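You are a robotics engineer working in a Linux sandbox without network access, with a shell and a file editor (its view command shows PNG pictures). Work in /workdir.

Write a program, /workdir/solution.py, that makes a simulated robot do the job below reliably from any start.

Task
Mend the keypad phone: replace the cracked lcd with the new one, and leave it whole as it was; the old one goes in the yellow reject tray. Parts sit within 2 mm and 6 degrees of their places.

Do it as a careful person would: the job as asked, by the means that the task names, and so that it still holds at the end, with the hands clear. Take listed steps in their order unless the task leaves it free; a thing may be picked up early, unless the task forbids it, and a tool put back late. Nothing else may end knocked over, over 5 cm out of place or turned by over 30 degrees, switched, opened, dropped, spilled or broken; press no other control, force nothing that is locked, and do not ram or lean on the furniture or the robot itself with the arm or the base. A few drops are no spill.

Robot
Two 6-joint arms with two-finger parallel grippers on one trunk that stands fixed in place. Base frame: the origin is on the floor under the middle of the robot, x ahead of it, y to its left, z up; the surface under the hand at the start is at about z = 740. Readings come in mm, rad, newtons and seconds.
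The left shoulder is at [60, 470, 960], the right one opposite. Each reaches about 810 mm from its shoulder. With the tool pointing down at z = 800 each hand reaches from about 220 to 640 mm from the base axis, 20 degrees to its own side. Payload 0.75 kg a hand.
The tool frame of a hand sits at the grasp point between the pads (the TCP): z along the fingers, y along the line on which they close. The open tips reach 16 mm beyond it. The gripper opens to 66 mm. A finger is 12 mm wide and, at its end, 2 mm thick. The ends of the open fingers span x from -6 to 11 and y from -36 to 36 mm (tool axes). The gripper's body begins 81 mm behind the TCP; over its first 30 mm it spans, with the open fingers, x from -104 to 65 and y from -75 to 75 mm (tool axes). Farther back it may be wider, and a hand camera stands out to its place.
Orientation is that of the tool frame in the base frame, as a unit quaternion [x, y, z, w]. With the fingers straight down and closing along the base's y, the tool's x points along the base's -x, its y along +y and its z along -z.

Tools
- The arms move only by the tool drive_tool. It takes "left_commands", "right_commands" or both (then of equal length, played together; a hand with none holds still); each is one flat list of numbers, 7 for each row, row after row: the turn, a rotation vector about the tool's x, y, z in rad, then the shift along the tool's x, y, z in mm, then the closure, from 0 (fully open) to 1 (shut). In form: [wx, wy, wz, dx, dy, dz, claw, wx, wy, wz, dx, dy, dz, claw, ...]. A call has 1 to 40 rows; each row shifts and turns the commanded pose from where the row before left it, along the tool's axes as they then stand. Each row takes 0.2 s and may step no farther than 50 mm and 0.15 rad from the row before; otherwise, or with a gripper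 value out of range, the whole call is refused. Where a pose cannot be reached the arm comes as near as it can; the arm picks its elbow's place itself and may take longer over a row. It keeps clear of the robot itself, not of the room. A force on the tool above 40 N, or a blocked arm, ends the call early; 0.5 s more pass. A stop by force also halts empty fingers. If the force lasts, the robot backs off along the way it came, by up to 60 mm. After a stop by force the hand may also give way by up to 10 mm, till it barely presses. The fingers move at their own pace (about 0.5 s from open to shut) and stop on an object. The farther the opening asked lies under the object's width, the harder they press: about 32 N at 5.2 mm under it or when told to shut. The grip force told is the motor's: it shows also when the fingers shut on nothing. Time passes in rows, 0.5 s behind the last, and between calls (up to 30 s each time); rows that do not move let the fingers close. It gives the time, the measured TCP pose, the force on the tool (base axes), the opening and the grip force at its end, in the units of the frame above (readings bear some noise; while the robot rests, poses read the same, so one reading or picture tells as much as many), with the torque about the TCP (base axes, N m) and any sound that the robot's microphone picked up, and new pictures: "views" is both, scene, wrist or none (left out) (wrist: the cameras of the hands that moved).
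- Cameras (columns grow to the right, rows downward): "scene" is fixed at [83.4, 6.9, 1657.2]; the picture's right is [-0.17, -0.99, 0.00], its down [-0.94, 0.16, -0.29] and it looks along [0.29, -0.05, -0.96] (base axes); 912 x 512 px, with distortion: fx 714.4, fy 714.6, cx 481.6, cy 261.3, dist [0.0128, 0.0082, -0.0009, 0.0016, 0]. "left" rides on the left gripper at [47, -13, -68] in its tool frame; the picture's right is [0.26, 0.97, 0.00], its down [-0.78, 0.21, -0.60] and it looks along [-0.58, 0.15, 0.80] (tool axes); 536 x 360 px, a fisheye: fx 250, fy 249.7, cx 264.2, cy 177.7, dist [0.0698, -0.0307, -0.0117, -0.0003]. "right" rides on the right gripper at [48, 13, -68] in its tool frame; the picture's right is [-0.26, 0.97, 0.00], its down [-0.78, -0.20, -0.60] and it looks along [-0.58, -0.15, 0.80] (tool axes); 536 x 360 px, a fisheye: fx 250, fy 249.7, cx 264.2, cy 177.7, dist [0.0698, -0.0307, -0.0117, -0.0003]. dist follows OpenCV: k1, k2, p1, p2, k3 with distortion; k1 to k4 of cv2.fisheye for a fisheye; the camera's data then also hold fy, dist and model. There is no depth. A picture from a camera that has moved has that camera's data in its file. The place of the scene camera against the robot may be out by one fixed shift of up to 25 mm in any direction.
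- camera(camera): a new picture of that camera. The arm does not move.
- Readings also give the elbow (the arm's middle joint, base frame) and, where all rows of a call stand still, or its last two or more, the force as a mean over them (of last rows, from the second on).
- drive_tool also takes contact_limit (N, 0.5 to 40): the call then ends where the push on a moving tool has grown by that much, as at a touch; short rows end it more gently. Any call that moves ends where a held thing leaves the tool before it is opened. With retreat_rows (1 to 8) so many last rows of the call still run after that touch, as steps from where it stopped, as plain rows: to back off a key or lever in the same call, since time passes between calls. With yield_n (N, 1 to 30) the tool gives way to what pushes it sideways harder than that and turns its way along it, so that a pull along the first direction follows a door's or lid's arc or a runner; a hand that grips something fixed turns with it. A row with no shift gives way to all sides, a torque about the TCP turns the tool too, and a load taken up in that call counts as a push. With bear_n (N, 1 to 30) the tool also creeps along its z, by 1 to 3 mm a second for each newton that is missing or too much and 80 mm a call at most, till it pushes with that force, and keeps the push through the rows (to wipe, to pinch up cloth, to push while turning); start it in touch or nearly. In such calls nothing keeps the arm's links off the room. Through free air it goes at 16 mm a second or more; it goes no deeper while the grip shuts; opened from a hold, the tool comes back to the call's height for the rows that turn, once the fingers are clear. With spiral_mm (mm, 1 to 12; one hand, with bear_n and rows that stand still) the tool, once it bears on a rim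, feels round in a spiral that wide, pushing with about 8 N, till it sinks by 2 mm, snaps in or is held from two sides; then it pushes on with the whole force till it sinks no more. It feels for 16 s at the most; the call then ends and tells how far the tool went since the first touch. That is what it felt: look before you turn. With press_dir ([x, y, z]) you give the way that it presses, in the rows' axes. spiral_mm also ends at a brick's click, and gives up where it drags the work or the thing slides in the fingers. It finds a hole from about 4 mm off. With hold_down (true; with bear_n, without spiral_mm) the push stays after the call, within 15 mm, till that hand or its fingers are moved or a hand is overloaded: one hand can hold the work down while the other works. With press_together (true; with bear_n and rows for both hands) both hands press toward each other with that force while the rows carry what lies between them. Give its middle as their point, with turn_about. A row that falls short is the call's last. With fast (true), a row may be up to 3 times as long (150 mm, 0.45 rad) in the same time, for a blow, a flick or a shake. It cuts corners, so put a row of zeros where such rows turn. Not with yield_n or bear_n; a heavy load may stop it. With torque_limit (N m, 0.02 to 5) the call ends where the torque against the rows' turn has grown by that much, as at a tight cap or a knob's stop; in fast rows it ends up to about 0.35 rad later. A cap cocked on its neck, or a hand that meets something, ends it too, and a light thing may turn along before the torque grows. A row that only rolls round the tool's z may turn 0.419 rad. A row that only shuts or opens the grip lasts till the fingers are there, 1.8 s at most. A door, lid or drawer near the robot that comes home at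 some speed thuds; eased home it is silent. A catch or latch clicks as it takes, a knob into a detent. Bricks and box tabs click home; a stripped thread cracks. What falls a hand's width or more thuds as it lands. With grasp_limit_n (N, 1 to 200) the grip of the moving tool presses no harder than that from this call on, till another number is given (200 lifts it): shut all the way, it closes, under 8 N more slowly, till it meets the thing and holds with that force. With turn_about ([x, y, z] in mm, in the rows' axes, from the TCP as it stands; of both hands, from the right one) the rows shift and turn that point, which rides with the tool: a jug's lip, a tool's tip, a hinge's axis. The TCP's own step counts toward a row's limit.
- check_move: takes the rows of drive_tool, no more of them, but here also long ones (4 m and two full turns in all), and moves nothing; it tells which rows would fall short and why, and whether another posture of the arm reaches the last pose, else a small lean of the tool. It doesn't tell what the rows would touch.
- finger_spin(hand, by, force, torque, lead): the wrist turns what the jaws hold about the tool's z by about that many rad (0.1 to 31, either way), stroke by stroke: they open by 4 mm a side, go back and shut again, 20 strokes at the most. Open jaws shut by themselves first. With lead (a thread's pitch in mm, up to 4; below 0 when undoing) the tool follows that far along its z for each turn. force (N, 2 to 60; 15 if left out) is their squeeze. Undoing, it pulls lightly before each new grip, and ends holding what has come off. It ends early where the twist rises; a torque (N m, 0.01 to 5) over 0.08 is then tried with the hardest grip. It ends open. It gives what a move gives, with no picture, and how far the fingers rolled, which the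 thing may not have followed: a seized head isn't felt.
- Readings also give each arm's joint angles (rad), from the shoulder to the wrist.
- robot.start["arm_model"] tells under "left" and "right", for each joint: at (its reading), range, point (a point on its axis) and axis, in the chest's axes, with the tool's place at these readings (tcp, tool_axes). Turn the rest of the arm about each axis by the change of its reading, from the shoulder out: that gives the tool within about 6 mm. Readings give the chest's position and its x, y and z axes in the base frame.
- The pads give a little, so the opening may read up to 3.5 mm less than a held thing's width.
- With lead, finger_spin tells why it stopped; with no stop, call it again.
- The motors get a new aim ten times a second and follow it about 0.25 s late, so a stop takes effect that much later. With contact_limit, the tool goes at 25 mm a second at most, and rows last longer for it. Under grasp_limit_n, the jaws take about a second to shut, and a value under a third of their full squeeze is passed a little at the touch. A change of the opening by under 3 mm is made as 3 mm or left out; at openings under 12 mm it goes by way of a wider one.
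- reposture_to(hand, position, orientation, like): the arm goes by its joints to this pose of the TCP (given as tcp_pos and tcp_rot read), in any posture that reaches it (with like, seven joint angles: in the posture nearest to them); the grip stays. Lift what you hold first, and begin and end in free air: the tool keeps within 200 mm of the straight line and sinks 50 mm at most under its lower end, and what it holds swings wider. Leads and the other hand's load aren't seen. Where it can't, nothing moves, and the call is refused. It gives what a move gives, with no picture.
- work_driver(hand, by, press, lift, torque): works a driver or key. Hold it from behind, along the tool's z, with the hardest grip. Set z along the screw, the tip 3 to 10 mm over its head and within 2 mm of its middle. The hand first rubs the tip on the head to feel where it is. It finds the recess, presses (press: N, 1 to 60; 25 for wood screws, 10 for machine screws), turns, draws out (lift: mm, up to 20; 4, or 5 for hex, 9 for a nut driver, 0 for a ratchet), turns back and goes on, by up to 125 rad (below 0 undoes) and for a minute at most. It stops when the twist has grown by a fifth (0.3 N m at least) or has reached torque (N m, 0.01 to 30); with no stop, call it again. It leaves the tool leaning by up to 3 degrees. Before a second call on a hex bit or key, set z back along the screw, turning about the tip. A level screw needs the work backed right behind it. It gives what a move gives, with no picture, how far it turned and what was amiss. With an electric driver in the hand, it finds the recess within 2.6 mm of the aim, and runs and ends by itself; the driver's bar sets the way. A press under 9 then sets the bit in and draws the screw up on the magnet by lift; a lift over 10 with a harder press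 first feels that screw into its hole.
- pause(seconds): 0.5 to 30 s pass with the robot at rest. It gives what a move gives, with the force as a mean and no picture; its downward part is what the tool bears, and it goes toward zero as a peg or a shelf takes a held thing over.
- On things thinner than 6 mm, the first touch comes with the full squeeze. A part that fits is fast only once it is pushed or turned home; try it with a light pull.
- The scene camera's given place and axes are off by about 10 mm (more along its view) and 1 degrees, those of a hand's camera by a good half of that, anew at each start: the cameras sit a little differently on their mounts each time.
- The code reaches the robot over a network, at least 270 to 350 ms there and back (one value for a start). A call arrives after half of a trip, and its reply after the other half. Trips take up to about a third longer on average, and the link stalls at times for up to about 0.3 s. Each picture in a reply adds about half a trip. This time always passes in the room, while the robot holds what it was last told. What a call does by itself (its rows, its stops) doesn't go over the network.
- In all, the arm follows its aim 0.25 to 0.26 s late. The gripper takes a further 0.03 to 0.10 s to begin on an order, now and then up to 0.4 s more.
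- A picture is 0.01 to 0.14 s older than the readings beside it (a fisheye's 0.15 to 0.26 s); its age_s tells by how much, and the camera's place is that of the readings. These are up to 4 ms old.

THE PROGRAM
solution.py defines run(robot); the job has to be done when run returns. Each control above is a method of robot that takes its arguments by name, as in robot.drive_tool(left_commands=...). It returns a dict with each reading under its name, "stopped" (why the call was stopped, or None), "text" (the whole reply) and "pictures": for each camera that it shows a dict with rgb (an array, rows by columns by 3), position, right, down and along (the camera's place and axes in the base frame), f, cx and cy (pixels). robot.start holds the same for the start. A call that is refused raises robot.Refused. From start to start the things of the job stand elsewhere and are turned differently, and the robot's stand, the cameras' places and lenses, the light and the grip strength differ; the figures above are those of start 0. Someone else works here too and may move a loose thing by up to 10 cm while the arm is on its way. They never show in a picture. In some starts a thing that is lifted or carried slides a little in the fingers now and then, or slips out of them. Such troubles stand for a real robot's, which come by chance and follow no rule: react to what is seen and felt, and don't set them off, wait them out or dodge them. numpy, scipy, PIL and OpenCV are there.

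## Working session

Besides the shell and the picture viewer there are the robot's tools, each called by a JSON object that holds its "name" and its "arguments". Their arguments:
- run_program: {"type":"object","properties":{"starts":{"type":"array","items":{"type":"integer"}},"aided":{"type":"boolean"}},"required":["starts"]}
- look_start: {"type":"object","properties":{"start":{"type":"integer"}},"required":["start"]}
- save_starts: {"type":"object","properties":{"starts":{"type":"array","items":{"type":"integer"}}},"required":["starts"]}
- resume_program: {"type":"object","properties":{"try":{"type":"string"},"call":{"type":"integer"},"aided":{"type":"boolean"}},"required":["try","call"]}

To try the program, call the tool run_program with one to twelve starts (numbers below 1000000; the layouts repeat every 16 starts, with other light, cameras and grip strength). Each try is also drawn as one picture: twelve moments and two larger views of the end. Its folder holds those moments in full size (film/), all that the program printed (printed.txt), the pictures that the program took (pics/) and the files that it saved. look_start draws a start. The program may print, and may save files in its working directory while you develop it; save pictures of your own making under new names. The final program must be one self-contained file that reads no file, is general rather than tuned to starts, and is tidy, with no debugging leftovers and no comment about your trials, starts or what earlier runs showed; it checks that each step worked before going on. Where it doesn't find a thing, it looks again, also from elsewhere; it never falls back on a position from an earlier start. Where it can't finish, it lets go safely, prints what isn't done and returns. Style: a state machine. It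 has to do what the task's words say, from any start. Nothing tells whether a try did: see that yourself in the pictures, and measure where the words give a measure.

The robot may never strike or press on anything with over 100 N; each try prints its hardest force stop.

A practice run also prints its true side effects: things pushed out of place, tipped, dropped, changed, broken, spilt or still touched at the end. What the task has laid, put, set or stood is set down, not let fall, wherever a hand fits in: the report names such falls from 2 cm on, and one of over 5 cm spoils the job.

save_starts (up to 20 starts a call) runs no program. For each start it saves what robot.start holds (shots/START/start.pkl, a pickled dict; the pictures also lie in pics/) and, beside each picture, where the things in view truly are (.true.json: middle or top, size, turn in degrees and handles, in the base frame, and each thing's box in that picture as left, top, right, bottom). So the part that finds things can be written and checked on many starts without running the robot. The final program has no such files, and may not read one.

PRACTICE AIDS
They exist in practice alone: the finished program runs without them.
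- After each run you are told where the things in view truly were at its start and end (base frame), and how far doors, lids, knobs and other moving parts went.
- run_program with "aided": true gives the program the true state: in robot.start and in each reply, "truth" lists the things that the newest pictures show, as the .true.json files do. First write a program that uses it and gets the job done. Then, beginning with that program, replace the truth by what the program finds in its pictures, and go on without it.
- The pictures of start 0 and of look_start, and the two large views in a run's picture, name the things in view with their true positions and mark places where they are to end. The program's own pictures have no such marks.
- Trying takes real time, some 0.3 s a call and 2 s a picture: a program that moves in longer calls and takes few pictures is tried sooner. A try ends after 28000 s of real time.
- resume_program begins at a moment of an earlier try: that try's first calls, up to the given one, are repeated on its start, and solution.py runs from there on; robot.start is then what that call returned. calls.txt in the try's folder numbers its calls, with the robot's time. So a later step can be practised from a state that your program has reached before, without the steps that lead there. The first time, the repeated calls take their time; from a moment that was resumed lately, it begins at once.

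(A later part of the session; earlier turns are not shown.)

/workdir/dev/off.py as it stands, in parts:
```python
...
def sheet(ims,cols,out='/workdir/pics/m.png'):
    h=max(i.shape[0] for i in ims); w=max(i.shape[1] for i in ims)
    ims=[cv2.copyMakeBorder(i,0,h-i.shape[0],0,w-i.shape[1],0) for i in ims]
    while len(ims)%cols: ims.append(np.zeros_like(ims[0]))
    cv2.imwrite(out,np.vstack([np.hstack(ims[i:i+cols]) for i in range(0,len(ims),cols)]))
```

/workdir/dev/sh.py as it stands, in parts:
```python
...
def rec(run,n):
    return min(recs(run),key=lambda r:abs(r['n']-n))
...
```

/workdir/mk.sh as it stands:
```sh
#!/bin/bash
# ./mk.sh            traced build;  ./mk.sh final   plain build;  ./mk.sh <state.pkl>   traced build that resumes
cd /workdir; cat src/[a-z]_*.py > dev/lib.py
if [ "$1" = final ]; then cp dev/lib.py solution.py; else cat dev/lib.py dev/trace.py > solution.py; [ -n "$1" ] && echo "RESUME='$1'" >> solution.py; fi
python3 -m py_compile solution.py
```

```bash
cd /workdir; sed -n 1,330p src/f_*.py
```

```text
# ------------------------------------------------------ looking, picking, placing

STANDS = (shift(z=-70.0), shift(50.0, 0.0, -120.0), shift(25.0, 0.0, -50.0), shift(-15.0, 45.0, -120.0),
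          shift(-15.0, -45.0, -120.0))    # tool poses for looking at a thing, from the pose that grasps it
CLOSE, ROUGH, WIDE = (4.0, 3.0, 2.0), (9.0, 8.0, 8.0), (25.0, 10.0, 8.0)   # doubt in mm, degrees and mm of depth
CARRY_HEIGHT = TABLE + 36.0 + 28.0        # of a carried part's underside; the phone's top is 36 mm up
HOLDER = (200.0, 56.0)
LOW = 14.0                                # parts cross the holder's edge no higher than this over their seats
TURN_OVER = (26, -78)                     # the hand's tilt before and after it turns a part over
LEVEL_HAND = 64.0                         # height of the TCP at which a nearly level hand clears what is under it
FOLDED = 335.0                            # least distance from shoulder to wrist for a nearly level hand
LOOKOUTS = ((330.0, 130.0, 960.0, -20.0), (290.0, 130.0, 960.0, 5.0), (330.0, 290.0, 920.0, -10.0),
            (330.0, 60.0, 880.0, -15.0), (260.0, 160.0, 880.0, 0.0))


class Bench:
    """The hands and the things, with the skills that the job is made of."""

    def __init__(self, robot):
        self.robot = robot
        self.hands = [Hand(robot, side) for side in ('left', 'right')]
        self.grasps = [Grasp(hand, flip, tilt)
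                       for hand in self.hands for flip in (0, 180) for tilt in range(0, -25, -4)]
        self.things = self.fascia, self.mat, self.cracked, self.new, self.tray = new_things()
        self.phone = None

    # -- moving about

    def aside(self, hand, x, y, z, tilt=0.0):
        """Take a hand to a pose on its own side."""
        goal = shift(x, y * np.sign(hand.shoulder[1]), z) @ DOWN @ turn('y', tilt)
        if np.linalg.norm(gap(goal, hand.pose)[3:]) > 30.0:
            hand.fly(goal, CARRY_HEIGHT + 40.0)

    def rest(self, hand):
        self.aside(hand, 230.0, 430.0, 1030.0)

    def make_way(self, hand):
        for other in self.hands:
            if other is not hand:
                self.rest(other)

    def off_phone(self):
        """The step from over the phone to beside its holder, on the robot's side."""
        across = levelled(self.phone)[:3, 1]
        return -60.0 * np.sign(across[0]) * across

    def obstacles(self, part):
        """Pose, footprint and height of everything known but the part."""
        return [(self.phone, HOLDER, self.fascia.top - TABLE)] + [
            (t.pose, t.footprint, np.clip(t.pose[2, 3] - TABLE, t.height, 22.0))
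            for t in self.things if t is not part and t.pose is not None and apart(t.pose, self.phone) > 40.0]

    def carry(self, hand, place):
        """Take the held part to above a place, over as few things as may be; tell the tool's pose there."""
        part, start, end = hand.part, hand.pose[:3, 3], place[:3, 3]

        def passed_over(lane):
            corners = [start, (lane, *start[1:]), (lane, *end[1:]), end]
            legs = [np.linspace(a, b, 2 + int(np.linalg.norm(np.subtract(a, b)) / 4.0))
                    for a, b in zip(corners, corners[1:])]
            return sum(0.5 + sum(height * within(np.vstack(legs), at, size, part.width / 2 + 12.0)
                                 for at, size, height in self.obstacles(part)))

        goal = place @ inverse(hand.hold)
        lanes = min(start[0], end[0]) - np.arange(0.0, 100.0, 10.0)
        lane = min(np.maximum(lanes, NEAREST + 20.0), key=passed_over)
        hand.fly(goal, goal[2, 3] + CARRY_HEIGHT - apply(place, part.hull())[:, 2].min(), lane)
        return goal

    # -- looking

    def overviews(self):
        """Pictures of the whole table: from the scene camera, then from the hands."""
        for hand in self.hands:
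            self.rest(hand)
        yield Picture(self.robot.camera(camera='scene')['pictures']['scene'])
        for hand in self.hands:
            hand.set_opening(16.0)
        for lookout in LOOKOUTS:
            for hand in self.hands:
                self.make_way(hand)
                self.aside(hand, *lookout)
                yield hand.masked(hand.look())

    def candidates(self, thing, picture, centre, radius, leans=LEVEL):
        """The fits of a thing round a point, leaving out its pictures on the leaflet, and for an LCD the other one."""
        surface, ring = Surface(picture), thing.rim(max(12.0, 45.0 - thing.width / 2))
        known = [t for t in (self.phone, thing.pose) if t is not None]

        def may_be(model, place):
            if model is thing.back and within(place[:3, 3], self.phone, HOLDER, -4.0):
                return False
            return any(apart(place, t) < 60.0 for t in known) or not surface.is_paper(apply(levelled(place), ring))

        fits = [fit for model in thing.looks
                for fit in model.search(picture, centre, radius, leans, partial(may_be, model))]
        for twin in self.things:
            if fits and twin is not thing and twin.front is thing.front and twin.pose is not None:
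                nearest = min(fits, key=lambda fit: apart(fit.pose, twin.pose)).pose
                if apart(nearest, twin.pose) < min(70.0, np.inf if thing.pose is None else apart(nearest, thing.pose)):
                    return [fit for fit in fits if apart(fit.pose, nearest) > 20.0]
        return fits

    def survey(self, *things):
        """Find roughly where those of the things are whose place is not known."""
        missing = [thing for thing in things if thing.pose is None]
        for picture in self.overviews() if missing else ():
            for thing in missing:
                fits = self.candidates(thing, picture, (420.0, 0.0, thing.top), 450.0)
                if not fits and self.phone is not None:
                    fits = self.candidates(thing, picture, (*self.phone[:2, 3], thing.top), 200.0, LEANING)
                if fits:
                    best, eye = max(fits, key=lambda fit: fit.merit), picture.camera[:3, 3]
                    ray = best.pose[:3, 3] - eye
                    thing.pose = lying(*(eye + ray * (thing.top - eye[2]) / ray[2]), yaw_of(best.pose))
                    thing.model = best.model
            missing = [thing for thing in missing if thing.pose is None]
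            if not missing:
                return
        if missing:
            raise Mishap('the %s was not found' % missing[0].name)

    def sight(self, thing, hand, doubt=CLOSE):
        """Look at a thing and put its pose right; tell how far off it was (infinite if it does not show)."""
        picture, before = hand.masked(hand.look()), thing.pose
        best = thing.model.locate(picture, before, *doubt)
        for leans, enough in ((LEVEL, 0.9 * len(thing.looks)), (LEANING, 0.7)):
            if not best.sound or (doubt is not CLOSE and best.share < enough):
                for fit in self.candidates(thing, picture, before[:3, 3], 150.0, leans):
                    if abs(fit.pose[2, 3] - TABLE - 20.0) < 40.0 and (not best.sound or fit.merit > 1.07 * best.merit):
                        best = fit
        if not best.sound:
            return np.inf
        thing.pose, thing.model = best.pose, best.model
        if thing is self.tray and abs(wrapped(yaw_of(thing.pose) - yaw_of(before))) > 90.0:
            thing.pose = thing.pose @ turn('z', 180.0)
        return np.abs(apply(thing.pose, thing.hull()) - apply(before, thing.hull())).max()

    def view(self, thing, grasp=None):
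        """Bring an empty hand over a thing and find it well, if need be from other stands; tell the hand."""
        self.survey(thing)
        grasp = grasp or min(self.grasps, key=lambda g: g.cost(levelled(thing.pose), -60.0))
        hand, stand = grasp.hand, 0
        self.make_way(hand)
        for _ in range(9):
            goal = hand.leaned(grasp.on(levelled(thing.pose)) @ STANDS[stand])
            goal = raised(shift(x=max(NEAREST - (goal @ PALM)[0], 0.0)) @ goal, max(TABLE + 62.0 - goal[2, 3], 0.0))
            hand.fly(raised(goal, 20.0), CARRY_HEIGHT + 30.0)
            if hand.opening < FULL_OPENING - 4.0:
                hand.set_opening(FULL_OPENING)
            hand.land(goal)
            off = self.sight(thing, hand, ROUGH)
            if off < 20.0 or (np.isfinite(off) and np.isinf(grasp.cost(levelled(thing.pose), -20.0))):
                return hand
            stand += int(np.isinf(off))
            if stand == len(STANDS):
                break
        thing.pose = None if thing.home is None or self.phone is None else self.phone @ thing.home
        raise Mishap('the %s is not where it was' % thing.name)

    def approach(self, part, later):
        """View a part with the grasp that is handiest there and later on; tell it, or None if none will do."""
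        self.survey(part)
        for margin in (4.0, 4.0, -20.0, 0.0):
            grasp = min(self.grasps, key=lambda g: g.cost(part.to_grasp(), margin) + later(g))
            if np.isfinite(grasp.cost(part.to_grasp(), margin) + later(grasp)):
                self.view(part, grasp)
                if lean_of(part.pose) > STEEP:
                    self.lay_flat(part)
                    raise Mishap('the %s leaned on something' % part.name)
                if part.model is part.back and part is not self.cracked:
                    self.turn_over(part)
                    raise Mishap('the %s lay on its face' % part.name)
                if np.isfinite(grasp.cost(part.pose, 0.0)):
                    return grasp
        return None

    def check_hold(self, hand):
        """Look how the part sits in the fingers."""
        fit = hand.part.model.locate(hand.look(), hand.pose @ hand.hold, 4.0, 1.0, 2.0, (2, 8, 2, 5, 1, 3))
        if not fit.sound:
            raise Mishap('the %s sits badly in the fingers' % hand.part.name)
        hand.hold = inverse(hand.pose) @ fit.pose

    # -- picking

    def straddle(self, part, grasp):
        """Lower the open fingers on either side of a part, to the depth for its grasp."""
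        hand, handle = grasp.hand, grasp.handle(part)
        hand.set_opening(handle.spread)
        hand.land(raised(grasp.on(part.pose), 13.0))
        if self.sight(part, hand) > 12.0:
            raise Mishap('the %s has moved' % part.name)
        depth, leeway = np.mean(handle.depths) + hand.deeper, np.ptp(handle.depths) / 2
        for _ in range(5):
            hand.land(raised(grasp.on(part.pose, depth), 9.0))
            if apart(grasp.on(part.pose, depth), hand.pose) > 2.5:
                continue
            for _ in range(3):
                free = hand.sink(grasp.on(part.pose, depth))
                if self.sight(part, hand) > 6.0:
                    raise Mishap('the %s has moved' % part.name)
                miss = apply(inverse(part.pose) @ hand.pose, TIP) - apply(grasp.on(np.eye(4), depth), TIP)
                if miss[2] < leeway or not free:
                    break
            if (np.abs(miss) < (3.0, 2.2, leeway)).all():
                return
            hand.lift(14.0)
        raise Mishap('the fingers did not get round the %s' % part.name)

    def take(self, part, grasp):
        """Shut the fingers on a part that the hand is over, and lift it."""
        hand, handle = grasp.hand, grasp.handle(part)
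        for _ in range(4):
            self.straddle(part, grasp)
            if part.seat is None:
                part.seat, part.grasp = part.pose, grasp
            hand.set_opening(0.0)
            if -3.8 < hand.opening - handle.width < 0.3:
                break
            hand.deeper = np.clip(hand.deeper + (0.6 if hand.opening < handle.width else -0.6), -1.8, 1.8)
            hand.set_opening(handle.spread)
            hand.lift(16.0)
        else:
            raise Mishap('the fingers did not close on the %s alone' % part.name)
        hand.part, hand.hold, hand.grasp = part, inverse(hand.pose) @ part.pose, grasp
        start = hand.pose[2, 3]
        hand.lift(18.0)
        if hand.pose[2, 3] < start + 6.0:
            hand.travel(raised(hand.command, 12.0))
        if hand.pose[2, 3] < start + 6.0:
            hand.let_go()
            raise Mishap('the %s does not come off' % part.name)
        part.home, part.attempts = None, 0
        if part.model is not part.back and lean_of(part.pose) < STEEP:
            part.show(part.front)

    def lay_flat(self, part):
        """Pinch a leaning part by the faces that stand upright, and lay it down on the free table."""
        def awkwardness(grasp):
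            slant = lean_of(grasp.on(part.pose) @ DOWN)
            return grasp.cost(part.pose, -10.0) + (slant ** 2 + (grasp.tilt - 15.0) ** 2) / 20.0

        grasp = min((Grasp(hand, flip, tilt) for hand in self.hands
                     for flip in range(0, 360, 90) for tilt in range(-48, 49, 4)), key=awkwardness)
        if np.isinf(awkwardness(grasp)):
            raise Stuck('the %s has fallen out of reach' % part.name)
        hand = self.view(part, grasp.upright())
        if np.isfinite(awkwardness(grasp)) and lean_of(grasp.on(part.pose) @ DOWN) < 45.0:
            self.take(part, grasp)
            hand.grasp = grasp.upright()
            self.set_down(hand, self.free_spots(part, part.pose))

    def turn_over(self, part):
        """Lay a part that lies on its face where there is room, raise it past upright by one end, and let it tip."""
        def headroom(spot):
            """The height of what lies under the gripper's body when that lies level."""
            under = apply(spot @ turn('z', grasp.flip), grid(np.arange(-230.0, -50.0, 15.0), np.arange(-75.0, 76.0, 15.0)))
            return max(height * within(under, at, size, 5.0).any() for at, size, height in self.obstacles(part))

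        def turning_spots(g):
            spots = self.free_spots(part, part.pose, (0.0, 180.0))
            start, end = (Grasp(g.hand, g.flip, tilt) for tilt in TURN_OVER)
            stretch, roll = g.hand.strain(spots @ end.tool)
            return spots[np.isfinite(g.cost(spots, 20.0) + start.cost(spots, 20.0))
                         & (stretch > FOLDED) & (np.abs(roll) < 90.0)]

        grasp = min(self.grasps, key=lambda g: g.cost(part.pose, 4.0))
        hand = self.view(part, grasp)
        if part.model is not part.back or np.isinf(grasp.cost(part.pose, 0.0)):
            return
        spots = sorted(turning_spots(grasp), key=headroom)
        self.pick(part, grasp)
        self.set_down(hand, np.reshape(spots, (-1, 4, 4)))
        start, end = (Grasp(hand, grasp.flip, tilt, (16.0, 0.0, -1.2)) for tilt in TURN_OVER)
        self.view(part, grasp)
        spot = with_height(levelled(part.pose), TABLE)
        self.take(part, start)
        goal = with_height(end.on(spot), TABLE + LEVEL_HAND + headroom(spot))
        hand.travel(with_height(hand.pose, goal[2, 3] + 20.0), raised(goal, 44.0))
        hand.land(raised(goal, 20.0))
        hand.sink(goal)
        hand.let_go(back_off=45.0)
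        part.has_fallen(spot @ turn('z', 180.0))
        hand.travel(raised(hand.pose, 30.0), raised(grasp.on(spot), 110.0))

    def is_hemmed_in(self, part, picture):
        """Whether a loose part lies where the fingers don't get at its sides."""
        if part.home is not None or part.attempts > 4:
            return False
        on_table = part.pose[2, 3] < TABLE + part.height + 6.0
        return ((part.attempts >= 3 and (on_table or lean_of(part.pose) > 8.0))
                or (on_table and Surface(picture).covered(apply(part.pose, part.finger_room())) > 2))

    def draw_clear(self, part, grasp):
        """Put the shut fingers on a part, and draw it over the table to where it lies flat and free."""
        hand, start = grasp.hand, with_height(levelled(part.pose), TABLE + part.height)
        surface = Surface(hand.picture)
        hand.picture.hide(apply(part.pose, np.r_[part.hull(), part.model.edges.point[::4]]))

        def in_the_way(step):
            end = shift(*step) @ start
            return (sum(surface.covered(apply(start, part.foot()) + share * step) for share in (0.2, 0.4, 0.7, 1.0))
                    + 4 * surface.covered(apply(end, part.finger_room())) + grasp.cost(end, 0.0) / 4
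                    + 0.1 * np.linalg.norm(step) - 40.0 * unit(step) @ part.pose[:3, 2])

        step = min((apply(turn('z', angle), (length, 0.0, 0.0))
                    for angle in range(0, 360, 15) for length in (25.0, 40.0, 60.0, 85.0)), key=in_the_way)
        touch = grasp.on(levelled(part.pose))
        hand.set_opening(0.0)
        hand.land(raised(touch, 22.0))
        hand.sink(raised(touch, 4.0))
        hand.touch_down(14.0)
        goal = shift(*step) @ touch
        for _ in range(40):
            if apart(goal, hand.pose) < 3.0 or hand.pose[2, 3] < grasp.on(start, 12.0)[2, 3]:
                break
            load = hand.load()
            hand.steer(goal, 1.0, 0.0, np.clip(0.4 * (load - 7.0), -2.5, 1.0), 4.0 if load > 3.0 else 1.0)
        part.pose = with_height(levelled(hand.pose @ inverse(grasp.tool)), TABLE + part.height)
        hand.lift(25.0)

    def pick(self, part, grasp):
        """Grasp a part that the hand is over, and lift it clear."""
        hand = grasp.hand
        part.attempts += 1
        if self.is_hemmed_in(part, hand.picture):
            self.draw_clear(part, grasp)
            raise Mishap('the %s was hemmed in and had to be drawn clear' % part.name)
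```

```bash
cd /workdir; sed -n 330,640p src/f_*.py
```

```text
            raise Mishap('the %s was hemmed in and had to be drawn clear' % part.name)
        self.take(part, grasp)
        if within(part.pose[:3, 3], self.phone, HOLDER, 0.0):
            hand.glide(self.off_phone(), max(hand.pose[2, 3], grasp.on(part.pose)[2, 3] + LOW - 4.0))
        self.check_hold(hand)

    def fetch(self, part, later):
        """Pick a part up with a grasp whose later cost is finite; tell the hand.

        Where none of those reaches the part, it is first set down where one can take it over.
        """
        onward = [g for g in self.grasps if np.isfinite(later(g))]
        if not onward:
            raise Stuck('the place for the %s is out of reach' % part.name)
        for _ in range(3):
            grasp = self.approach(part, later)
            if grasp:
                self.pick(part, grasp)
                return grasp.hand
            spots = self.free_spots(part, shift(self.phone[0, 3] - 85.0, 0.0))
            self.park(part, spots[np.any([np.isfinite(g.cost(spots, 14.0)) for g in onward], axis=0)])
        raise Mishap('the %s does not come within reach' % part.name)

    # -- placing

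    def free_spots(self, part, near, yaws=(0.0, -50.0, 50.0)):
        """Poses on the table, no farther off than the phone, that keep clear of all things known; the best first."""
        points = grid(np.arange(self.phone[0, 3], NEAREST, -8.0), self.phone[1, 3] + np.arange(-250.0, 251.0, 10.0),
                      TABLE + part.height)
        spots, costs = [], []
        for yaw in yaws:
            spots.append(np.tile(turn('z', yaw_of(self.phone) + yaw), (len(points), 1, 1)))
            spots[-1][:, :3, 3] = points
            costs.append(np.hypot(*(points - near[:3, 3]).T[:2]) + 6.0 * (abs(yaw) % 180.0))
        spots = np.concatenate(spots)[np.argsort(np.concatenate(costs))]
        room = part.room() @ spots[:, :3, :3].transpose(0, 2, 1) + spots[:, None, :3, 3]
        free, tight = (~np.any([within(room, place, size, margin).any(1) for place, size, _ in self.obstacles(part)], 0)
                       for margin in (9.0, -3.0))
        return np.concatenate([spots[free], spots[tight & ~free]])

    def park(self, part, spots):
        """Move a part to the first of these spots that will do."""
        grasp = self.approach(part, lambda g: np.min(g.cost(spots, 14.0), initial=np.inf))
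        if not grasp:
            raise Stuck('there is no room within reach for the %s' % part.name)
        self.pick(part, grasp)
        self.set_down(grasp.hand, spots)

    def set_down(self, hand, spots):
        """Put the held part on the first of these spots that the hand reaches and that shows bare."""
        part, surface = hand.part, Surface(hand.masked(hand.picture))
        spots = spots[np.isfinite(hand.grasp.cost(spots, 14.0))]
        if not len(spots):
            raise Stuck('there is no free spot for the %s' % part.name)
        spot = min(spots[:400], key=lambda s: max(surface.covered(apply(s, part.room())), 3))
        held = hand.pose @ hand.hold
        if lean_of(held) < 8.0:
            place = pose((turn('z', yaw_of(spot) - yaw_of(held)) @ held)[:3, :3], spot[:3, 3])
        else:
            place = hand.grasp.on(spot) @ hand.hold
            place = raised(place, TABLE - apply(place, part.hull())[:, 2].min())
        self.lower(hand, self.carry(hand, place))

    def lower(self, hand, goal):
        """Bring the held part down till it is borne, and let go."""
        part = hand.part
        hand.land(raised(goal, 14.0))
        hand.sink(raised(goal, 5.0))
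        if not hand.touch_down(16.0):
            raise Mishap('nothing bears the %s' % part.name)
        self.release(hand)

    def release(self, hand):
        """Let go, and see where the part lies."""
        part = hand.part
        hand.let_go()
        if np.isinf(self.sight(part, hand)):
            self.view(part, hand.grasp)

    def settle_in(self, hand, goal):
        """Slide the held part to its seat under a light load."""
        for _ in range(12):
            miss, load = gap(goal, hand.pose), hand.load()
            if hand.snapped or miss[5] > 1.0 or (load > 2.0 and np.hypot(*miss[3:5]) < 0.5):
                return
            hand.steer(goal, 1.0, 0.0, np.clip(0.35 * (load - 3.5), -1.0, 0.6))

    def press(self, hand, goal, push, stride):
        """Press ever harder at a pose; tell whether something snapped in or bore the full push."""
        for _ in range(30):
            if hand.snapped or hand.load() > push:
                return True
            if hand.pose[2, 3] < goal[2, 3] - 3.0:
                break
            hand.steer(goal, 0.8, 0.3, -stride)
        return False

    def put_in(self, hand):
        """Put the held part in its seat, pressing as hard as the grip allows; tell whether it got there."""
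        part = hand.part
        beside = raised(self.carry(hand, shift(*self.off_phone()) @ part.seat), LOW)
        hand.land(beside)
        hand.glide(-self.off_phone(), beside[2, 3] + 3.0)
        for _ in range(3):
            self.check_hold(hand)
            goal = part.seat @ inverse(hand.hold)
            hand.snapped = False
            hand.land(raised(goal, 12.0))
            hand.sink(raised(goal, 3.0))
            self.settle_in(hand, goal)
            pressed = self.press(hand, goal, min(part.push, 0.7 * hand.grip), 2.0 if part.snaps else 1.0)
            self.check_hold(hand)
            part.pose = hand.pose @ hand.hold
            if hand.snapped or (pressed and part.is_seated()):
                self.release(hand)
                return True
            hand.lift(16.0)
        return False

    def press_home(self, part, hand):
        """Press on the middle of a part that lies in its seat, with the shut fingers; tell whether it is home."""
        touch = hand.grasp.on(part.pose @ shift(-2.0))
        hand.set_opening(0.0)
        hand.land(raised(touch, 12.0))
        hand.sink(raised(touch, 2.5))
        pressed = self.press(hand, touch, part.push, 2.5)
        hand.ease()
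        hand.lift(20.0)
        hand.set_opening(part.sides.spread)
        return np.isfinite(self.sight(part, hand)) and (hand.snapped or (pressed and part.is_seated(0.4)))

    def lies_in_tray(self, part, picture):
        """Whether the tray shows all round a part."""
        yellow, in_view = self.tray.model.patches[0].shows(picture, apply(part.pose, part.rim(5.0))[None])
        return yellow.sum() > 0.7 * max(in_view.sum(), 10) and part.pose[2, 3] < self.tray.pose[2, 3]


# -------------------------------------------------------------------- the job

MOST_VISITS = 12


class State(Enum):
    PREPARE = 'get the hands ready'
    FIND = 'find the phone, the new LCD and the tray'
    FASCIA_OFF = 'take the fascia off'
    MAT_OFF = 'take the key mat off'
    NOTE_SEAT = 'see where the LCD sits'
    REJECT_LCD = 'put the cracked LCD in the tray'
    FIT_LCD = 'fit the new LCD'
    FIT_MAT = 'fit the key mat'
    FIT_FASCIA = 'fit the fascia'
    DONE = 'done'


class Job(Bench):
    """One method for each state; it does that step and tells the next state."""

    def prepare(self):
        for hand in self.hands:
            hand.anchor()
            if hand.calibrate().share < 0.6:
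                self.aside(hand, *LOOKOUTS[1])
                raise Mishap('the fingers do not show well')
        return State.FIND

    def find(self):
        self.survey(self.fascia, self.new, self.tray)
        for thing in (self.tray, self.new, self.fascia):
            self.view(thing)
        self.phone = self.fascia.pose
        for part in (self.mat, self.cracked):
            part.pose = self.phone @ part.home
        self.cracked.show(fitted_lcd_model())
        return State.FASCIA_OFF

    def put_aside(self, part):
        """Park a part on the side of the nearer hand, leaving the middle free for passing things over."""
        self.survey(part)
        grasp = part.grasp or min(self.grasps, key=lambda g: g.cost(part.pose, -20.0))
        spots = self.free_spots(part, shift(self.phone[0, 3] - 70.0, np.sign(grasp.hand.shoulder[1]) * 190.0))
        self.park(part, spots[np.isfinite(grasp.cost(spots, 14.0))])

    def fascia_off(self):
        self.put_aside(self.fascia)
        return State.MAT_OFF

    def mat_off(self):
        self.put_aside(self.mat)
        return State.NOTE_SEAT if self.new.seat is None else State.FIT_LCD

    def note_seat(self):
        """Read the cracked LCD's pose in the grasp that will fit the new one, best one that reaches both."""
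        grasp = (self.approach(self.cracked, lambda g: g.cost(self.new.pose) / 2)
                 or self.approach(self.cracked, lambda g: 0.0))
        if not grasp:
            raise Stuck('the phone is out of reach')
        self.straddle(self.cracked, grasp)
        self.cracked.seat = self.new.seat = self.cracked.pose
        self.new.grasp = grasp
        grasp.hand.lift(20.0)
        return State.REJECT_LCD

    def tray_places(self):
        floor = self.tray.pose @ shift(z=4.0 + self.cracked.height - self.tray.height)
        return np.array([floor @ turn('z', yaw) @ shift(-7.0) for yaw in range(0, 360, 15)])

    def carry_to_tray(self, hand):
        """Take the held part over the tray, wherever that is by now; tell the tool's pose that sets it down there."""
        for _ in range(4):
            places = self.tray_places()
            costs = hand.grasp.cost(places, -40.0)
            if np.isinf(costs.min()):
                break
            goal = self.carry(hand, hand.leaned(places[costs.argmin()] @ inverse(hand.hold)) @ hand.hold)
            off = self.sight(self.tray, hand, WIDE)
            if np.isinf(off):
                hand.travel(hand.leaned(raised(hand.pose, 90.0)))
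                if np.isinf(self.sight(self.tray, hand, WIDE)):
                    self.tray.pose = None
                    break
            elif off < 8.0:
                return goal
        raise Mishap('the tray is not where it was')

    def reject_lcd(self):
        part = self.cracked
        self.survey(part, self.tray)
        if apart(part.pose, self.tray.pose) < 75.0 and self.lies_in_tray(part, self.view(part).picture):
            return State.FIT_LCD
        places = self.tray_places()
        hand = self.fetch(part, lambda g: g.cost(places, -20.0).min())
        self.lower(hand, self.carry_to_tray(hand))
        if not self.lies_in_tray(part, hand.picture):
            raise Mishap('the cracked LCD is not in the tray')
        return State.FIT_LCD

    def fit(self, part):
        """Put a part into the phone; tell whether it went home."""
        hand = self.fetch(part, lambda g: 0.0 if g is part.grasp else np.inf)
        home = self.put_in(hand) and part.is_seated(2.2)
        if home and part.snaps and not hand.snapped:
            home = self.press_home(part, hand)
        if home and part.is_seated():
            return True
        print('The %s did not go home.' % part.name)
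        self.recover()
        return False

    def fit_lcd(self):
        return State.FIT_MAT if self.fit(self.new) else State.FIT_LCD

    def fit_mat(self):
        return State.FIT_FASCIA if self.fit(self.mat) else State.FIT_MAT

    def fit_fascia(self):
        """If it does not go home, what lies under it is fitted anew."""
        return State.DONE if self.fit(self.fascia) else State.FASCIA_OFF

    def recover(self):
        """Get the hands free of what they touch, and set down what they hold."""
        for hand in self.hands:
            if hand.adrift:
                hand.anchor()
            if hand.pose[2, 3] < CARRY_HEIGHT + 10.0:
                hand.lift(25.0)
            if hand.part:
                hand.part.pose = None
                hand.look()
                self.set_down(hand, self.free_spots(hand.part, hand.pose))

    def withdraw(self):
        """Leave nothing in the hands, and take them clear."""
        for hand in self.hands:
            hand.calls = 0
        for _ in range(4):
            with suppress(Mishap, Stuck, self.robot.Refused):
                self.recover()
                break
        for hand in self.hands:
            with suppress(Mishap, Stuck, self.robot.Refused):
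                if hand.part and hand.touch_down(120.0):
                    hand.let_go()
                self.rest(hand)


def run(robot):
    job, state, visits, shaken = Job(robot), State.PREPARE, Counter(), False
    while state is not State.DONE and visits[state] < MOST_VISITS:
        visits[state] += 1
        try:
            if shaken:
                job.recover()
                shaken = False
            state = getattr(job, state.name.lower())()
        except (Mishap, robot.Refused) as mishap:
            print('While trying to %s: %s.' % (state.value, mishap))
            shaken = True
        except Stuck as stuck:
            print('Cannot %s: %s.' % (state.value, stuck))
            break
    job.withdraw()
    steps = list(State)
    left = [step.value for step in steps[steps.index(state):-1]]
    print('Not done: %s.' % '; '.join(left) if left else 'The phone is mended.')
```

```bash
cd /workdir; cat dev/off.py dev/sh.py dev/t40.py dev/trace.py; ls runs | tail -20
```

```text
from lib import *
import pickle
np.set_printoptions(precision=2, suppress=True, linewidth=200)
def f1(v): return '['+' '.join(f'{a:.1f}' for a in v)+']'
def pp(t): return f1(t[:3,3])+f' yaw {yaw_of(t):.1f} rp '+f1(np.degrees([np.arcsin(t[2,1]),-np.arcsin(t[2,0])]))
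def recs(run): return pickle.load(open(f'/workdir/runs/{run}/rec.pkl','rb'))
def pic(r):
    p=Picture(r['data'],r['pose']@r['mount'])
    for hull in finger_hulls(r['opening']): p.hide(apply(r['pose'],hull))
    return p
def rect(r,T,xr,yr,z=0,s=8,gamma=0.7):
    X,Y=np.meshgrid(np.arange(xr[0],xr[1],1/s),np.arange(yr[1],yr[0],-1/s))
    uv=pic(r).project(apply(T,np.stack([X,Y,X*0+z],-1))).astype(np.float32)
    im=cv2.remap(r['data']['rgb'],uv[...,0],uv[...,1],cv2.INTER_CUBIC)[:,:,::-1]
    im=np.ascontiguousarray((255*(im/255.)**gamma).astype(np.uint8))
    for x in range(int(np.ceil(xr[0]/5))*5,int(xr[1]),5):
        u=int(round((x-xr[0])*s))
        if x%10==0: cv2.putText(im,str(x),(u-8,12),0,0.4,(0,255,255))
        for y in range(int(np.ceil(yr[0]/5))*5,int(yr[1]),5):
            v=int(round((yr[1]-y)*s)); cv2.circle(im,(u,v),1,(255,0,255),-1)
            if y%10==0: cv2.putText(im,str(y),(2,v+4),0,0.4,(0,255,255))
    return im
def overlay(p,items,sc=2,crop=(100,0,440,340),mask=True):
    im=p.rgb[:,:,::-1].clip(0,255).astype(np.uint8).copy()
    if mask: im[p.clear==0]=im[p.clear==0]//2+np.uint8([60,0,0])
    im=cv2.resize(im[crop[1]:crop[3],crop[0]:crop[2]],None,fx=sc,fy=sc,interpolation=cv2.INTER_CUBIC)
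    for (e,T),c in zip(items,[(0,255,255),(255,0,255),(0,255,0),(255,255,0)]*3):
        uv,_=e.seen_from(inverse(p.camera)@T).outline(p,inverse(p.camera)@T)
        for a in uv[p.is_clear(uv)]: cv2.circle(im,(int(round((a[0]-crop[0]+.5)*sc-.5)),int(round((a[1]-crop[1]+.5)*sc-.5))),1,c,-1)
    return im
def sheet(ims,cols,out='/workdir/pics/m.png'):
    h=max(i.shape[0] for i in ims); w=max(i.shape[1] for i in ims)
    ims=[cv2.copyMakeBorder(i,0,h-i.shape[0],0,w-i.shape[1],0) for i in ims]
    while len(ims)%cols: ims.append(np.zeros_like(ims[0]))
    cv2.imwrite(out,np.vstack([np.hstack(ims[i:i+cols]) for i in range(0,len(ims),cols)]))
# sh.py run:n,n,... run:n ... [-z]   show recorded pictures with their fits
from off import *
import sys
TH={t.name:t for t in new_things()}
def getpic(r,mask=True):
    if r['pose'] is None: return Picture(r['data'])
    p=Picture(r['data'],r['pose']@r['mount'])
    if mask and not r.get('tag','').startswith('hold'):
        for hull in finger_hulls(r['opening']): p.hide(apply(r['pose'],hull))
    return p
def rec(run,n):
    return min(recs(run),key=lambda r:abs(r['n']-n))
if __name__=='__main__':
    z='-z' in sys.argv; ims=[]
    for a in sys.argv[1:]:
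        if ':' not in a: continue
        run,ns=a.split(':')
        for n in ns.split(','):
            r=rec(run,int(n)); p=getpic(r); fs=sorted(r['fits'],key=lambda f:-f[3])[:1]
            h,w=p.rgb.shape[:2]
            im=overlay(p,[(TH[f[0]].model.edges,f[1]) for f in fs],2 if z else 1,(150,10,400,290) if z else (0,0,w,h),mask=not z)
            cv2.putText(im,f"{run} {r['n']} "+' '.join('%.2f'%f[2] for f in fs),(4,14),0,0.5,(255,255,0)); ims.append(im)
    sheet(ims,4 if z else 3)
from sh import *
import time
class R: pass
B=Bench.__new__(Bench); B.things=B.fascia,B.mat,B.cracked,B.new,B.tray=new_things()
ims=[]
for run,name,n0,n1,ph in (('033_start16','cracked',246,420,(376,30)),('033_start21','mat',167,260,(426,80)),('033_start26','mat',149,240,(476,80)),('036_start16','mat',144,146,(376,30)),('033_start28','fascia',58,130,(426,-70)),('037_start32','fascia',51,70,(376,30))):
    t=getattr(B,name); B.phone=lying(*ph,774,-90)
    for r in [r for r in recs(run) if n0<=r['n']<=n1 and not r['tag'].startswith('hold')][:14]:
        tr=[v for k,v in r.get('truth',{}).items() if k==t.name.lower()]
        if tr: c=tr[0]['centre']
        t.has_fallen(shift(c[0]+15,c[1]+5,0)); p=getpic(r); t0=time.time()
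        fits=B.candidates(t,p,t.pose[:3,3],150 if r['pose'] is not None else 450)
        print(run,r['n'],r['tag'][:5],'d%.0f'%np.linalg.norm(p.camera[:3,3]-c),c if tr else '-',[('B' if f.model is t.back else 'F')+'%.2f/%d '%(f.share,f.merit)+pp(f.pose) for f in fits])
    t.pose=None


# ===== development trace (not in the final program)
import pickle as _pk, time as _time, functools as _ft, traceback as _tb
np.set_printoptions(precision=2, suppress=True, linewidth=200)
_LOG=open('log.txt','w'); _REC=[]; _D=[0]; _N=[0]; _T0=_time.time(); WALL=2400; _LAST={}; _JOB=[None]; _TRUTH={}
def log(*a): print('%4d'%_N[0],' '*_D[0],*a,file=_LOG); _LOG.flush()
def f1(v): return '['+' '.join(f'{a:.1f}' for a in v)+']'
def pp(t): return 'None' if t is None else f1(t[:3,3])+f' yaw {yaw_of(t):.1f} rp '+f1(np.degrees([np.arcsin(t[2,1]),-np.arcsin(t[2,0])]))
def gg(a,b):
    g=gap(a,b); return f1(g[3:])+f1(np.degrees(g[:3]))
def extra(o):
    return [l for l in o['text'].split('\n') if not l.startswith(('time','left_','right_','chest','stops so far','left joints','right joints')) and l.strip()]
def tt(name):
    t=_TRUTH.get(name.lower().replace('tray','reject tray')); return '' if t is None else f"TRUE {t.get('centre')} y{t.get('yaw')} t{t.get('tilt')} {t.get('foot_top_z')}"
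class _Proxy:
    def __init__(s,r): s.r=r; s.start=r.start; s.Refused=r.Refused
    def __getattr__(s,n):
        def f(**k):
            if _time.time()-_T0>WALL: raise SystemExit('watchdog')
            o=getattr(s.r,n)(**k); _N[0]+=1
            if o.get('pictures'):
                _TRUTH.clear()
                for t in o.get('truth',[]) or []: _TRUTH[t['name']]=t
            if n=='camera': _REC.append(dict(n=_N[0],tag='scene',data=o['pictures']['scene'],pose=None,fits=[]))
            if n!='camera' and (o.get('stopped') or extra(o)): log('!!',o.get('stopped') or '',extra(o))
            return o
        return f
def _wrap(cls,name,before=None,after=None):
    f0=getattr(cls,name)
    def f(self,*a,**k):
        if before: before(self,*a,**k)
        _D[0]+=1
        try: r=f0(self,*a,**k)
        finally: _D[0]-=1
        if after: after(self,r,*a,**k)
        return r
    setattr(cls,name,f)
def _hs(h): return f"{h.side[0]} {f1(h.pose[:3,3])} F{f1(h.wrench[3:])} op {h.opening}"
def _look(h,r): _REC.append(dict(n=_N[0],tag='',side=h.side,data=h.reply['pictures'][h.side],pose=h.pose,mount=h.mount,opening=h.opening,truth=dict(_TRUTH),fits=[],hold=h.hold if h.part else None,part=h.part and h.part.name))
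_wrap(Hand,'look',after=_look)
_MN={}
def _loc(m,f,*a,**k):
    if _LAST.get('deep'): return
    _fit(m,f)
def _fit(m,f):
    if _REC: _REC[-1]['fits'].append((_LAST.get('name','?'),f.pose,f.share,f.count,f.sound,f.model.edges.point.shape[0]))
    _LAST.setdefault('f',[]).append('%.2f/%d%s'%(f.share,f.merit,'' if f.sound else 'x'))
_wrap(Model,'locate',after=_loc)
_wrap(Bench,'candidates',before=lambda b,t,*a:_LAST.update(name=t.name))
_wrap(Bench,'turn_over',before=lambda b,p:log('TURNOVER',p.name,pp(p.pose)))
_wrap(Hand,'travel',after=lambda h,r,*g:log('travel',_hs(h),'slant %.0f'%lean_of(h.pose@DOWN),'miss',gg(g[-1],h.pose)) if lean_of(g[-1]@DOWN)>40 else None)
_wrap(Model,'fit_at',before=lambda t,*a:_LAST.update(deep=1),after=lambda t,f,p,pa,b,le:(_LAST.pop('deep'),_LAST.setdefault('f',[]).append('S' if le is LEVEL else 'L'),_fit(None,f)))
def _fs(): return ' '.join(_LAST.pop('f',[]))
_wrap(Hand,'fly',after=lambda h,r,g,fl,lane=np.inf: log('fly',_hs(h),'goal',f1(g[:3,3]),'floor %.0f lane %.0f'%(fl,lane),'strain',f1(h.strain(h.pose))))
_wrap(Hand,'land',after=lambda h,r,g: log('land',_hs(h),'miss',gg(g,h.pose),'trail',f1(h.trail[3:])))
_wrap(Hand,'glide',before=lambda h,*a:_LAST.update(g=h.pose),after=lambda h,r,st,z: log('glide',_hs(h),'by',gg(h.pose,_LAST['g']),'zerr %.1f'%(h.pose[2,3]-z),tt(h.part.name)))
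_wrap(Hand,'sink',after=lambda h,r,g,**k: log('sink',r,_hs(h),'miss',gg(g,h.pose),'load %.1f'%h.load()))
_wrap(Hand,'touch_down',after=lambda h,r,m: log('touch',r,_hs(h),'part',pp(h.pose@h.hold) if h.part else '','load %.1f'%h.load()))
_wrap(Hand,'lift',before=lambda h,*a,**k:_LAST.update(p=h.pose),after=lambda h,r,*a,**k: log('lift',_hs(h),'by',gg(h.pose,_LAST['p'])))
_wrap(Hand,'set_opening',after=lambda h,r,w: log('open',w,_hs(h),h.grip) if w<1 else None)
_wrap(Hand,'calibrate',after=lambda h,r: log('calibrate',h.side,'%.2f'%r.share,f1(h.mount[:3,3])))
_wrap(Bench,'survey',after=lambda b,r,*t: log('survey',_fs(),*[x.name+pp(x.pose) for x in t]) if 'f' in _LAST else None)
def _sight(b,r,t,h,*a):
    _REC[-1]['tag']=t.name; s=getattr(t,'seat',None)
    log('SIGHT',t.name+('(BACK)' if t.model is t.back else ''),_fs(),'off %.1f'%r,pp(t.pose),'tips',f1(apply(inverse(t.pose)@h.pose,TIP)),('seat '+pp(inverse(s)@t.pose)) if s is not None and apart(s,t.pose)<15 else '',tt(t.name))
_wrap(Bench,'sight',before=lambda b,t,*a:_LAST.update(name=t.name),after=_sight)
def _hold(b,r,h):
    _REC[-1]['tag']='hold '+h.part.name; s=h.part.seat; P=h.pose@h.hold
    log('HOLD',h.part.name,_fs(),pp(h.grasp.tool@h.hold),('seat '+pp(inverse(s)@P)) if s is not None and apart(s,P)<15 else '',tt(h.part.name))
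_wrap(Bench,'check_hold',before=lambda b,h:_LAST.update(name=h.part.name),after=_hold)
_wrap(Bench,'draw_clear',before=lambda b,p,g:(log('DRAG',p.name,pp(p.pose)),_LAST.update(drag=1)),after=lambda b,r,p,g:_LAST.pop('drag'))
_wrap(Bench,'pick',before=lambda b,p,g: log('PICK',p.name,g.hand.side,'tilt',g.tilt,'strain',f1(g.hand.strain(g.on(p.pose)))))
_wrap(Bench,'lower',before=lambda b,h,g: log('LOWER',h.part.name,pp(g@h.hold)))
for _n in('settle_in','press'): _wrap(Bench,_n,before=lambda b,h,g,*a,n=_n:(_LAST.update(press=(h,g)),log(n.replace('press','press_home'))),after=lambda b,r,h,g,*a:_LAST.pop('press'))
_wrap(Bench,'press_home',before=lambda b,p,h:log('FINGERPRESS',p.name),after=lambda b,r,p,h:log('FINGERPRESSED',r,h.snapped))
_wrap(Bench,'lay_flat',before=lambda b,p:log('LAYFLAT',p.name,pp(p.pose)))
_wrap(Bench,'take',before=lambda b,p,g:log('TAKE',p.name,g.hand.side,g.flip,g.tilt,'slant %.0f'%lean_of(g.on(p.pose)@DOWN)) if lean_of(p.pose)>15 or g.tilt>0 else None)
_wrap(Hand,'ease',before=lambda h:_LAST.update(e=h.pose),after=lambda h,r:log('ease',gg(h.pose,_LAST['e']),'load %.1f'%h.load()))
def _drv(h,r,*a,**k):
    if 'drag' in _LAST: log('  ,',_hs(h),'load %.1f'%h.load())
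    if 'press' in _LAST and not h.part: log('  :',gg(h.pose,_LAST['press'][1]),'load %.1f'%h.load(),'F',f1(h.wrench[3:]))
    if 'press' in _LAST and h.part: log('  .',pp(inverse(h.part.seat)@h.pose@h.hold),'load %.1f'%h.load(),'F',f1(h.wrench[3:]),'op',h.opening)
_wrap(Hand,'drive',after=_drv)
def _dump(j,name):
    r=j.robot; j.robot=None
    for h in j.hands: h.robot=None; h._r,h.reply=h.reply,{k:v for k,v in h.reply.items() if k not in('pictures','truth')}
    try:
        idx={id(g):i for i,g in enumerate(j.grasps)}
        _pk.dump(dict(hands=[{k:v for k,v in vars(h).items() if k not in('part','grasp','_r','picture')} for h in j.hands],things=[(t.pose,getattr(t,'seat',None),idx.get(id(getattr(t,'grasp',None))),t.home) for t in j.things],phone=j.phone,state=name),open('state%d.pkl'%_N[0],'wb'))
    finally:
        j.robot=r
        for h in j.hands: h.robot=r; h.reply=h._r
def _st(n):
    def f(j):
        _LAST.pop('press',None); _LAST.pop('drag',None); _LAST.pop('deep',None); log('=====',n,'t',max(h.reply['time'] for h in j.hands),'wall %.0f'%(_time.time()-_T0),'cpu %.0f'%_time.process_time()); _dump(j,n); _pk.dump(_REC,open('rec.pkl','wb'))
    return f
for _s in list(State)[:-1]: _wrap(Job,_s.name.lower(),before=_st(_s.name.lower()))
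_wrap(Job,'recover',before=_st('recover')); _wrap(Job,'withdraw',before=_st('withdraw'))
_mi=Mishap.__init__
def _mis(self,*a): log('MISHAP',*a,_fs()); _mi(self,*a)
Mishap.__init__=_mis
_run=run; RESUME=None
def run(robot):
    global Job
    robot=_Proxy(robot)
    if RESUME:
        S=_pk.load(open(RESUME,'rb')); _N[0]=int(re.findall(r'state(\d+)',RESUME)[0]); real=robot.start
        robot.start=dict(_pk.load(open('/workdir/shots/0/start.pkl','rb'))); i0=Job.__init__
        def init(j,r):
            i0(j,r)
            for h,d in zip(j.hands,S['hands']): vars(h).update(d); h.robot=r
            for t,(p,s,g,ho) in zip(j.things,S['things']): t.pose=p; t.home=ho; t.seat=s; t.grasp=None if g is None else j.grasps[g]
            j.phone=S['phone']
            if j.cracked.home is not None: j.cracked.show(fitted_lcd_model())
        Job.__init__=init; Job.prepare=lambda j: State[S['state'].upper()]
    try: _run(robot)
    except Exception: log(_tb.format_exc()); raise
    finally: _pk.dump(_REC,open('rec.pkl','wb')); log('end wall %.0f'%(_time.time()-_T0))
035_start11
035_start14
035_start15
035_start2
035_start4
035_start8
035_start9
036_start16
036_start2
036_start21
036_start8
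037_start32
037_start33
037_start35
037_start37
037_start38
037_start39
037_start44
037_start45
038_start0
```

```bash
cd /workdir; ./mk.sh; cd dev; python3 t40.py 2>&1 | grep -E "start21|start26|036" | cut -c1-260; python3 - <<'E'
from sh import *
ims=[]
for run,ns in (('033_start21',(167,175,181)),('033_start26',(149,155,160)),('036_start16',(144,)),('036_start21',(178,))):
    for n in ns:
        r=rec(run,n); im=r['data']['rgb'][:,:,::-1].copy(); cv2.putText(im,f"{run} {r['n']}",(4,14),0,0.5,(255,255,0)); ims.append(im)
        print(run,r['n'],r['truth'].get('key mat') if 'truth' in r else None)
sheet([i for i in ims if i.shape[0]==360],3)
E
```

```text
033_start21 167 key m d161 [376.0, 46.0, 744.0] []
033_start21 170 key m d229 [376.0, 46.0, 744.0] ['B1.00/54 [372.1 64.7 767.5] yaw -97.5 rp [-2.0 10.3]']
033_start21 173 key m d161 [376.0, 46.0, 744.0] ['B0.98/52 [375.6 60.7 759.4] yaw 83.3 rp [1.0 -9.5]']
033_start21 176 key m d208 [376.0, 46.0, 744.0] []
033_start21 179 key m d212 [376.0, 46.0, 744.0] ['B0.83/55 [371.3 55.2 765.7] yaw -96.3 rp [1.0 17.7]']
033_start21 181 scene d956 - ['B1.00/66 [347.9 60.6 805.0] yaw 84.0 rp [-10.0 22.8]']
033_start21 185  d294 [376.0, 46.0, 744.0] ['B0.88/43 [367.2 60.7 741.0] yaw 83.2 rp [3.2 -1.8]']
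033_start21 188  d333 [376.0, 46.0, 744.0] ['B1.00/33 [376.8 56.0 749.1] yaw -90.4 rp [-0.2 2.9]']
033_start21 191  d320 [376.0, 46.0, 744.0] ['B1.00/66 [354.2 47.9 760.4] yaw 86.8 rp [-9.6 -9.4]']
033_start21 194  d358 [376.0, 46.0, 744.0] ['B1.00/66 [364.4 36.7 778.2] yaw 85.4 rp [-5.0 6.5]']
033_start21 197  d344 [376.0, 46.0, 744.0] ['B1.00/36 [341.7 73.4 762.3] yaw -94.9 rp [0.4 4.7]']
033_start21 200  d416 [376.0, 46.0, 744.0] []
033_start21 203  d216 [376.0, 46.0, 744.0] ['B0.95/63 [371.7 55.9 745.6] yaw -96.8 rp [13.4 1.5]']
033_start21 206  d236 [376.0, 46.0, 744.0] ['B1.00/66 [364.9 45.4 763.9] yaw 85.4 rp [-6.0 5.7]']
033_start26 149 key m d156 [420.0, 109.0, 744.0] ['B0.84/53 [422.4 101.9 759.6] yaw -80.8 rp [-0.6 10.3]']
033_start26 152 key m d216 [420.0, 109.0, 744.0] ['B1.00/66 [423.3 107.3 768.4] yaw -81.4 rp [-0.9 7.3]']
033_start26 155 key m d146 [420.0, 109.0, 744.0] ['B1.00/50 [422.0 105.0 758.4] yaw 99.4 rp [-0.2 -5.2]']
033_start26 158 key m d210 [420.0, 109.0, 744.0] ['B0.94/60 [426.4 99.8 757.6] yaw -84.0 rp [-8.4 8.9]']
033_start26 161 key m d202 [420.0, 109.0, 744.0] ['B0.82/54 [418.5 97.6 765.8] yaw 102.9 rp [-7.2 -15.5]']
033_start26 163 scene d1223 - []
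033_start26 167  d298 [420.0, 109.0, 744.0] ['B1.00/66 [411.1 91.9 759.0] yaw 102.0 rp [-11.7 -2.3]']
033_start26 170  d376 [420.0, 109.0, 744.0] ['B1.00/66 [414.8 84.1 760.4] yaw -87.2 rp [1.3 -3.6]']
033_start26 173  d324 [420.0, 109.0, 744.0] []
033_start26 176  d398 [420.0, 109.0, 744.0] ['B1.00/66 [411.6 85.1 759.8] yaw 93.1 rp [-1.7 4.0]']
033_start26 179  d321 [420.0, 109.0, 744.0] ['B1.00/66 [409.1 114.7 778.7] yaw 102.3 rp [-4.0 -2.6]', 'B1.00/31 [509.4 -5.0 748.7] yaw -89.9 rp [1.8 -1.8]']
033_start26 182  d472 [420.0, 109.0, 744.0] ['B1.00/60 [538.0 98.8 727.9] yaw -93.9 rp [-3.1 0.5]']
033_start26 185  d240 [420.0, 109.0, 744.0] ['B1.00/49 [412.2 93.3 750.8] yaw -81.3 rp [8.5 -4.0]']
033_start26 188  d284 [420.0, 109.0, 744.0] ['B1.00/66 [418.5 88.9 751.6] yaw 92.5 rp [-1.7 2.8]']
036_start16 144  d140 [318.0, 1.0, 744.0] ['B0.83/50 [318.5 0.2 759.9] yaw -88.5 rp [-1.2 9.5]']
033_start21 167 {'name': 'key mat', 'centre': [376.0, 46.0, 744.0], 'size': [48.0, 39.0, 7.0], 'yaw': -92.0, 'tilt': 180, 'foot_top_z': [740.0, 747.0]}
033_start21 176 {'name': 'key mat', 'centre': [376.0, 46.0, 744.0], 'size': [48.0, 39.0, 7.0], 'yaw': -92.0, 'tilt': 180, 'foot_top_z': [740.0, 747.0]}
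033_start21 181 None
033_start26 149 {'name': 'key mat', 'centre': [420.0, 109.0, 744.0], 'size': [48.0, 39.0, 7.0], 'yaw': -81.0, 'tilt': 180, 'foot_top_z': [740.0, 747.0]}
033_start26 155 {'name': 'key mat', 'centre': [420.0, 109.0, 744.0], 'size': [48.0, 39.0, 7.0], 'yaw': -81.0, 'tilt': 180, 'foot_top_z': [740.0, 747.0]}
033_start26 161 {'name': 'key mat', 'centre': [420.0, 109.0, 744.0], 'size': [48.0, 39.0, 7.0], 'yaw': -81.0, 'tilt': 180, 'foot_top_z': [740.0, 747.0]}
036_start16 144 {'name': 'key mat', 'centre': [318.0, 1.0, 744.0], 'size': [48.0, 39.0, 7.0], 'yaw': -90.0, 'tilt': 180, 'foot_top_z': [740.0, 747.0]}
036_start21 178 {'name': 'key mat', 'centre': [370.0, 52.0, 744.0], 'size': [48.0, 39.0, 7.0], 'yaw': -91.0, 'tilt': 180, 'foot_top_z': [740.0, 747.0]}
```

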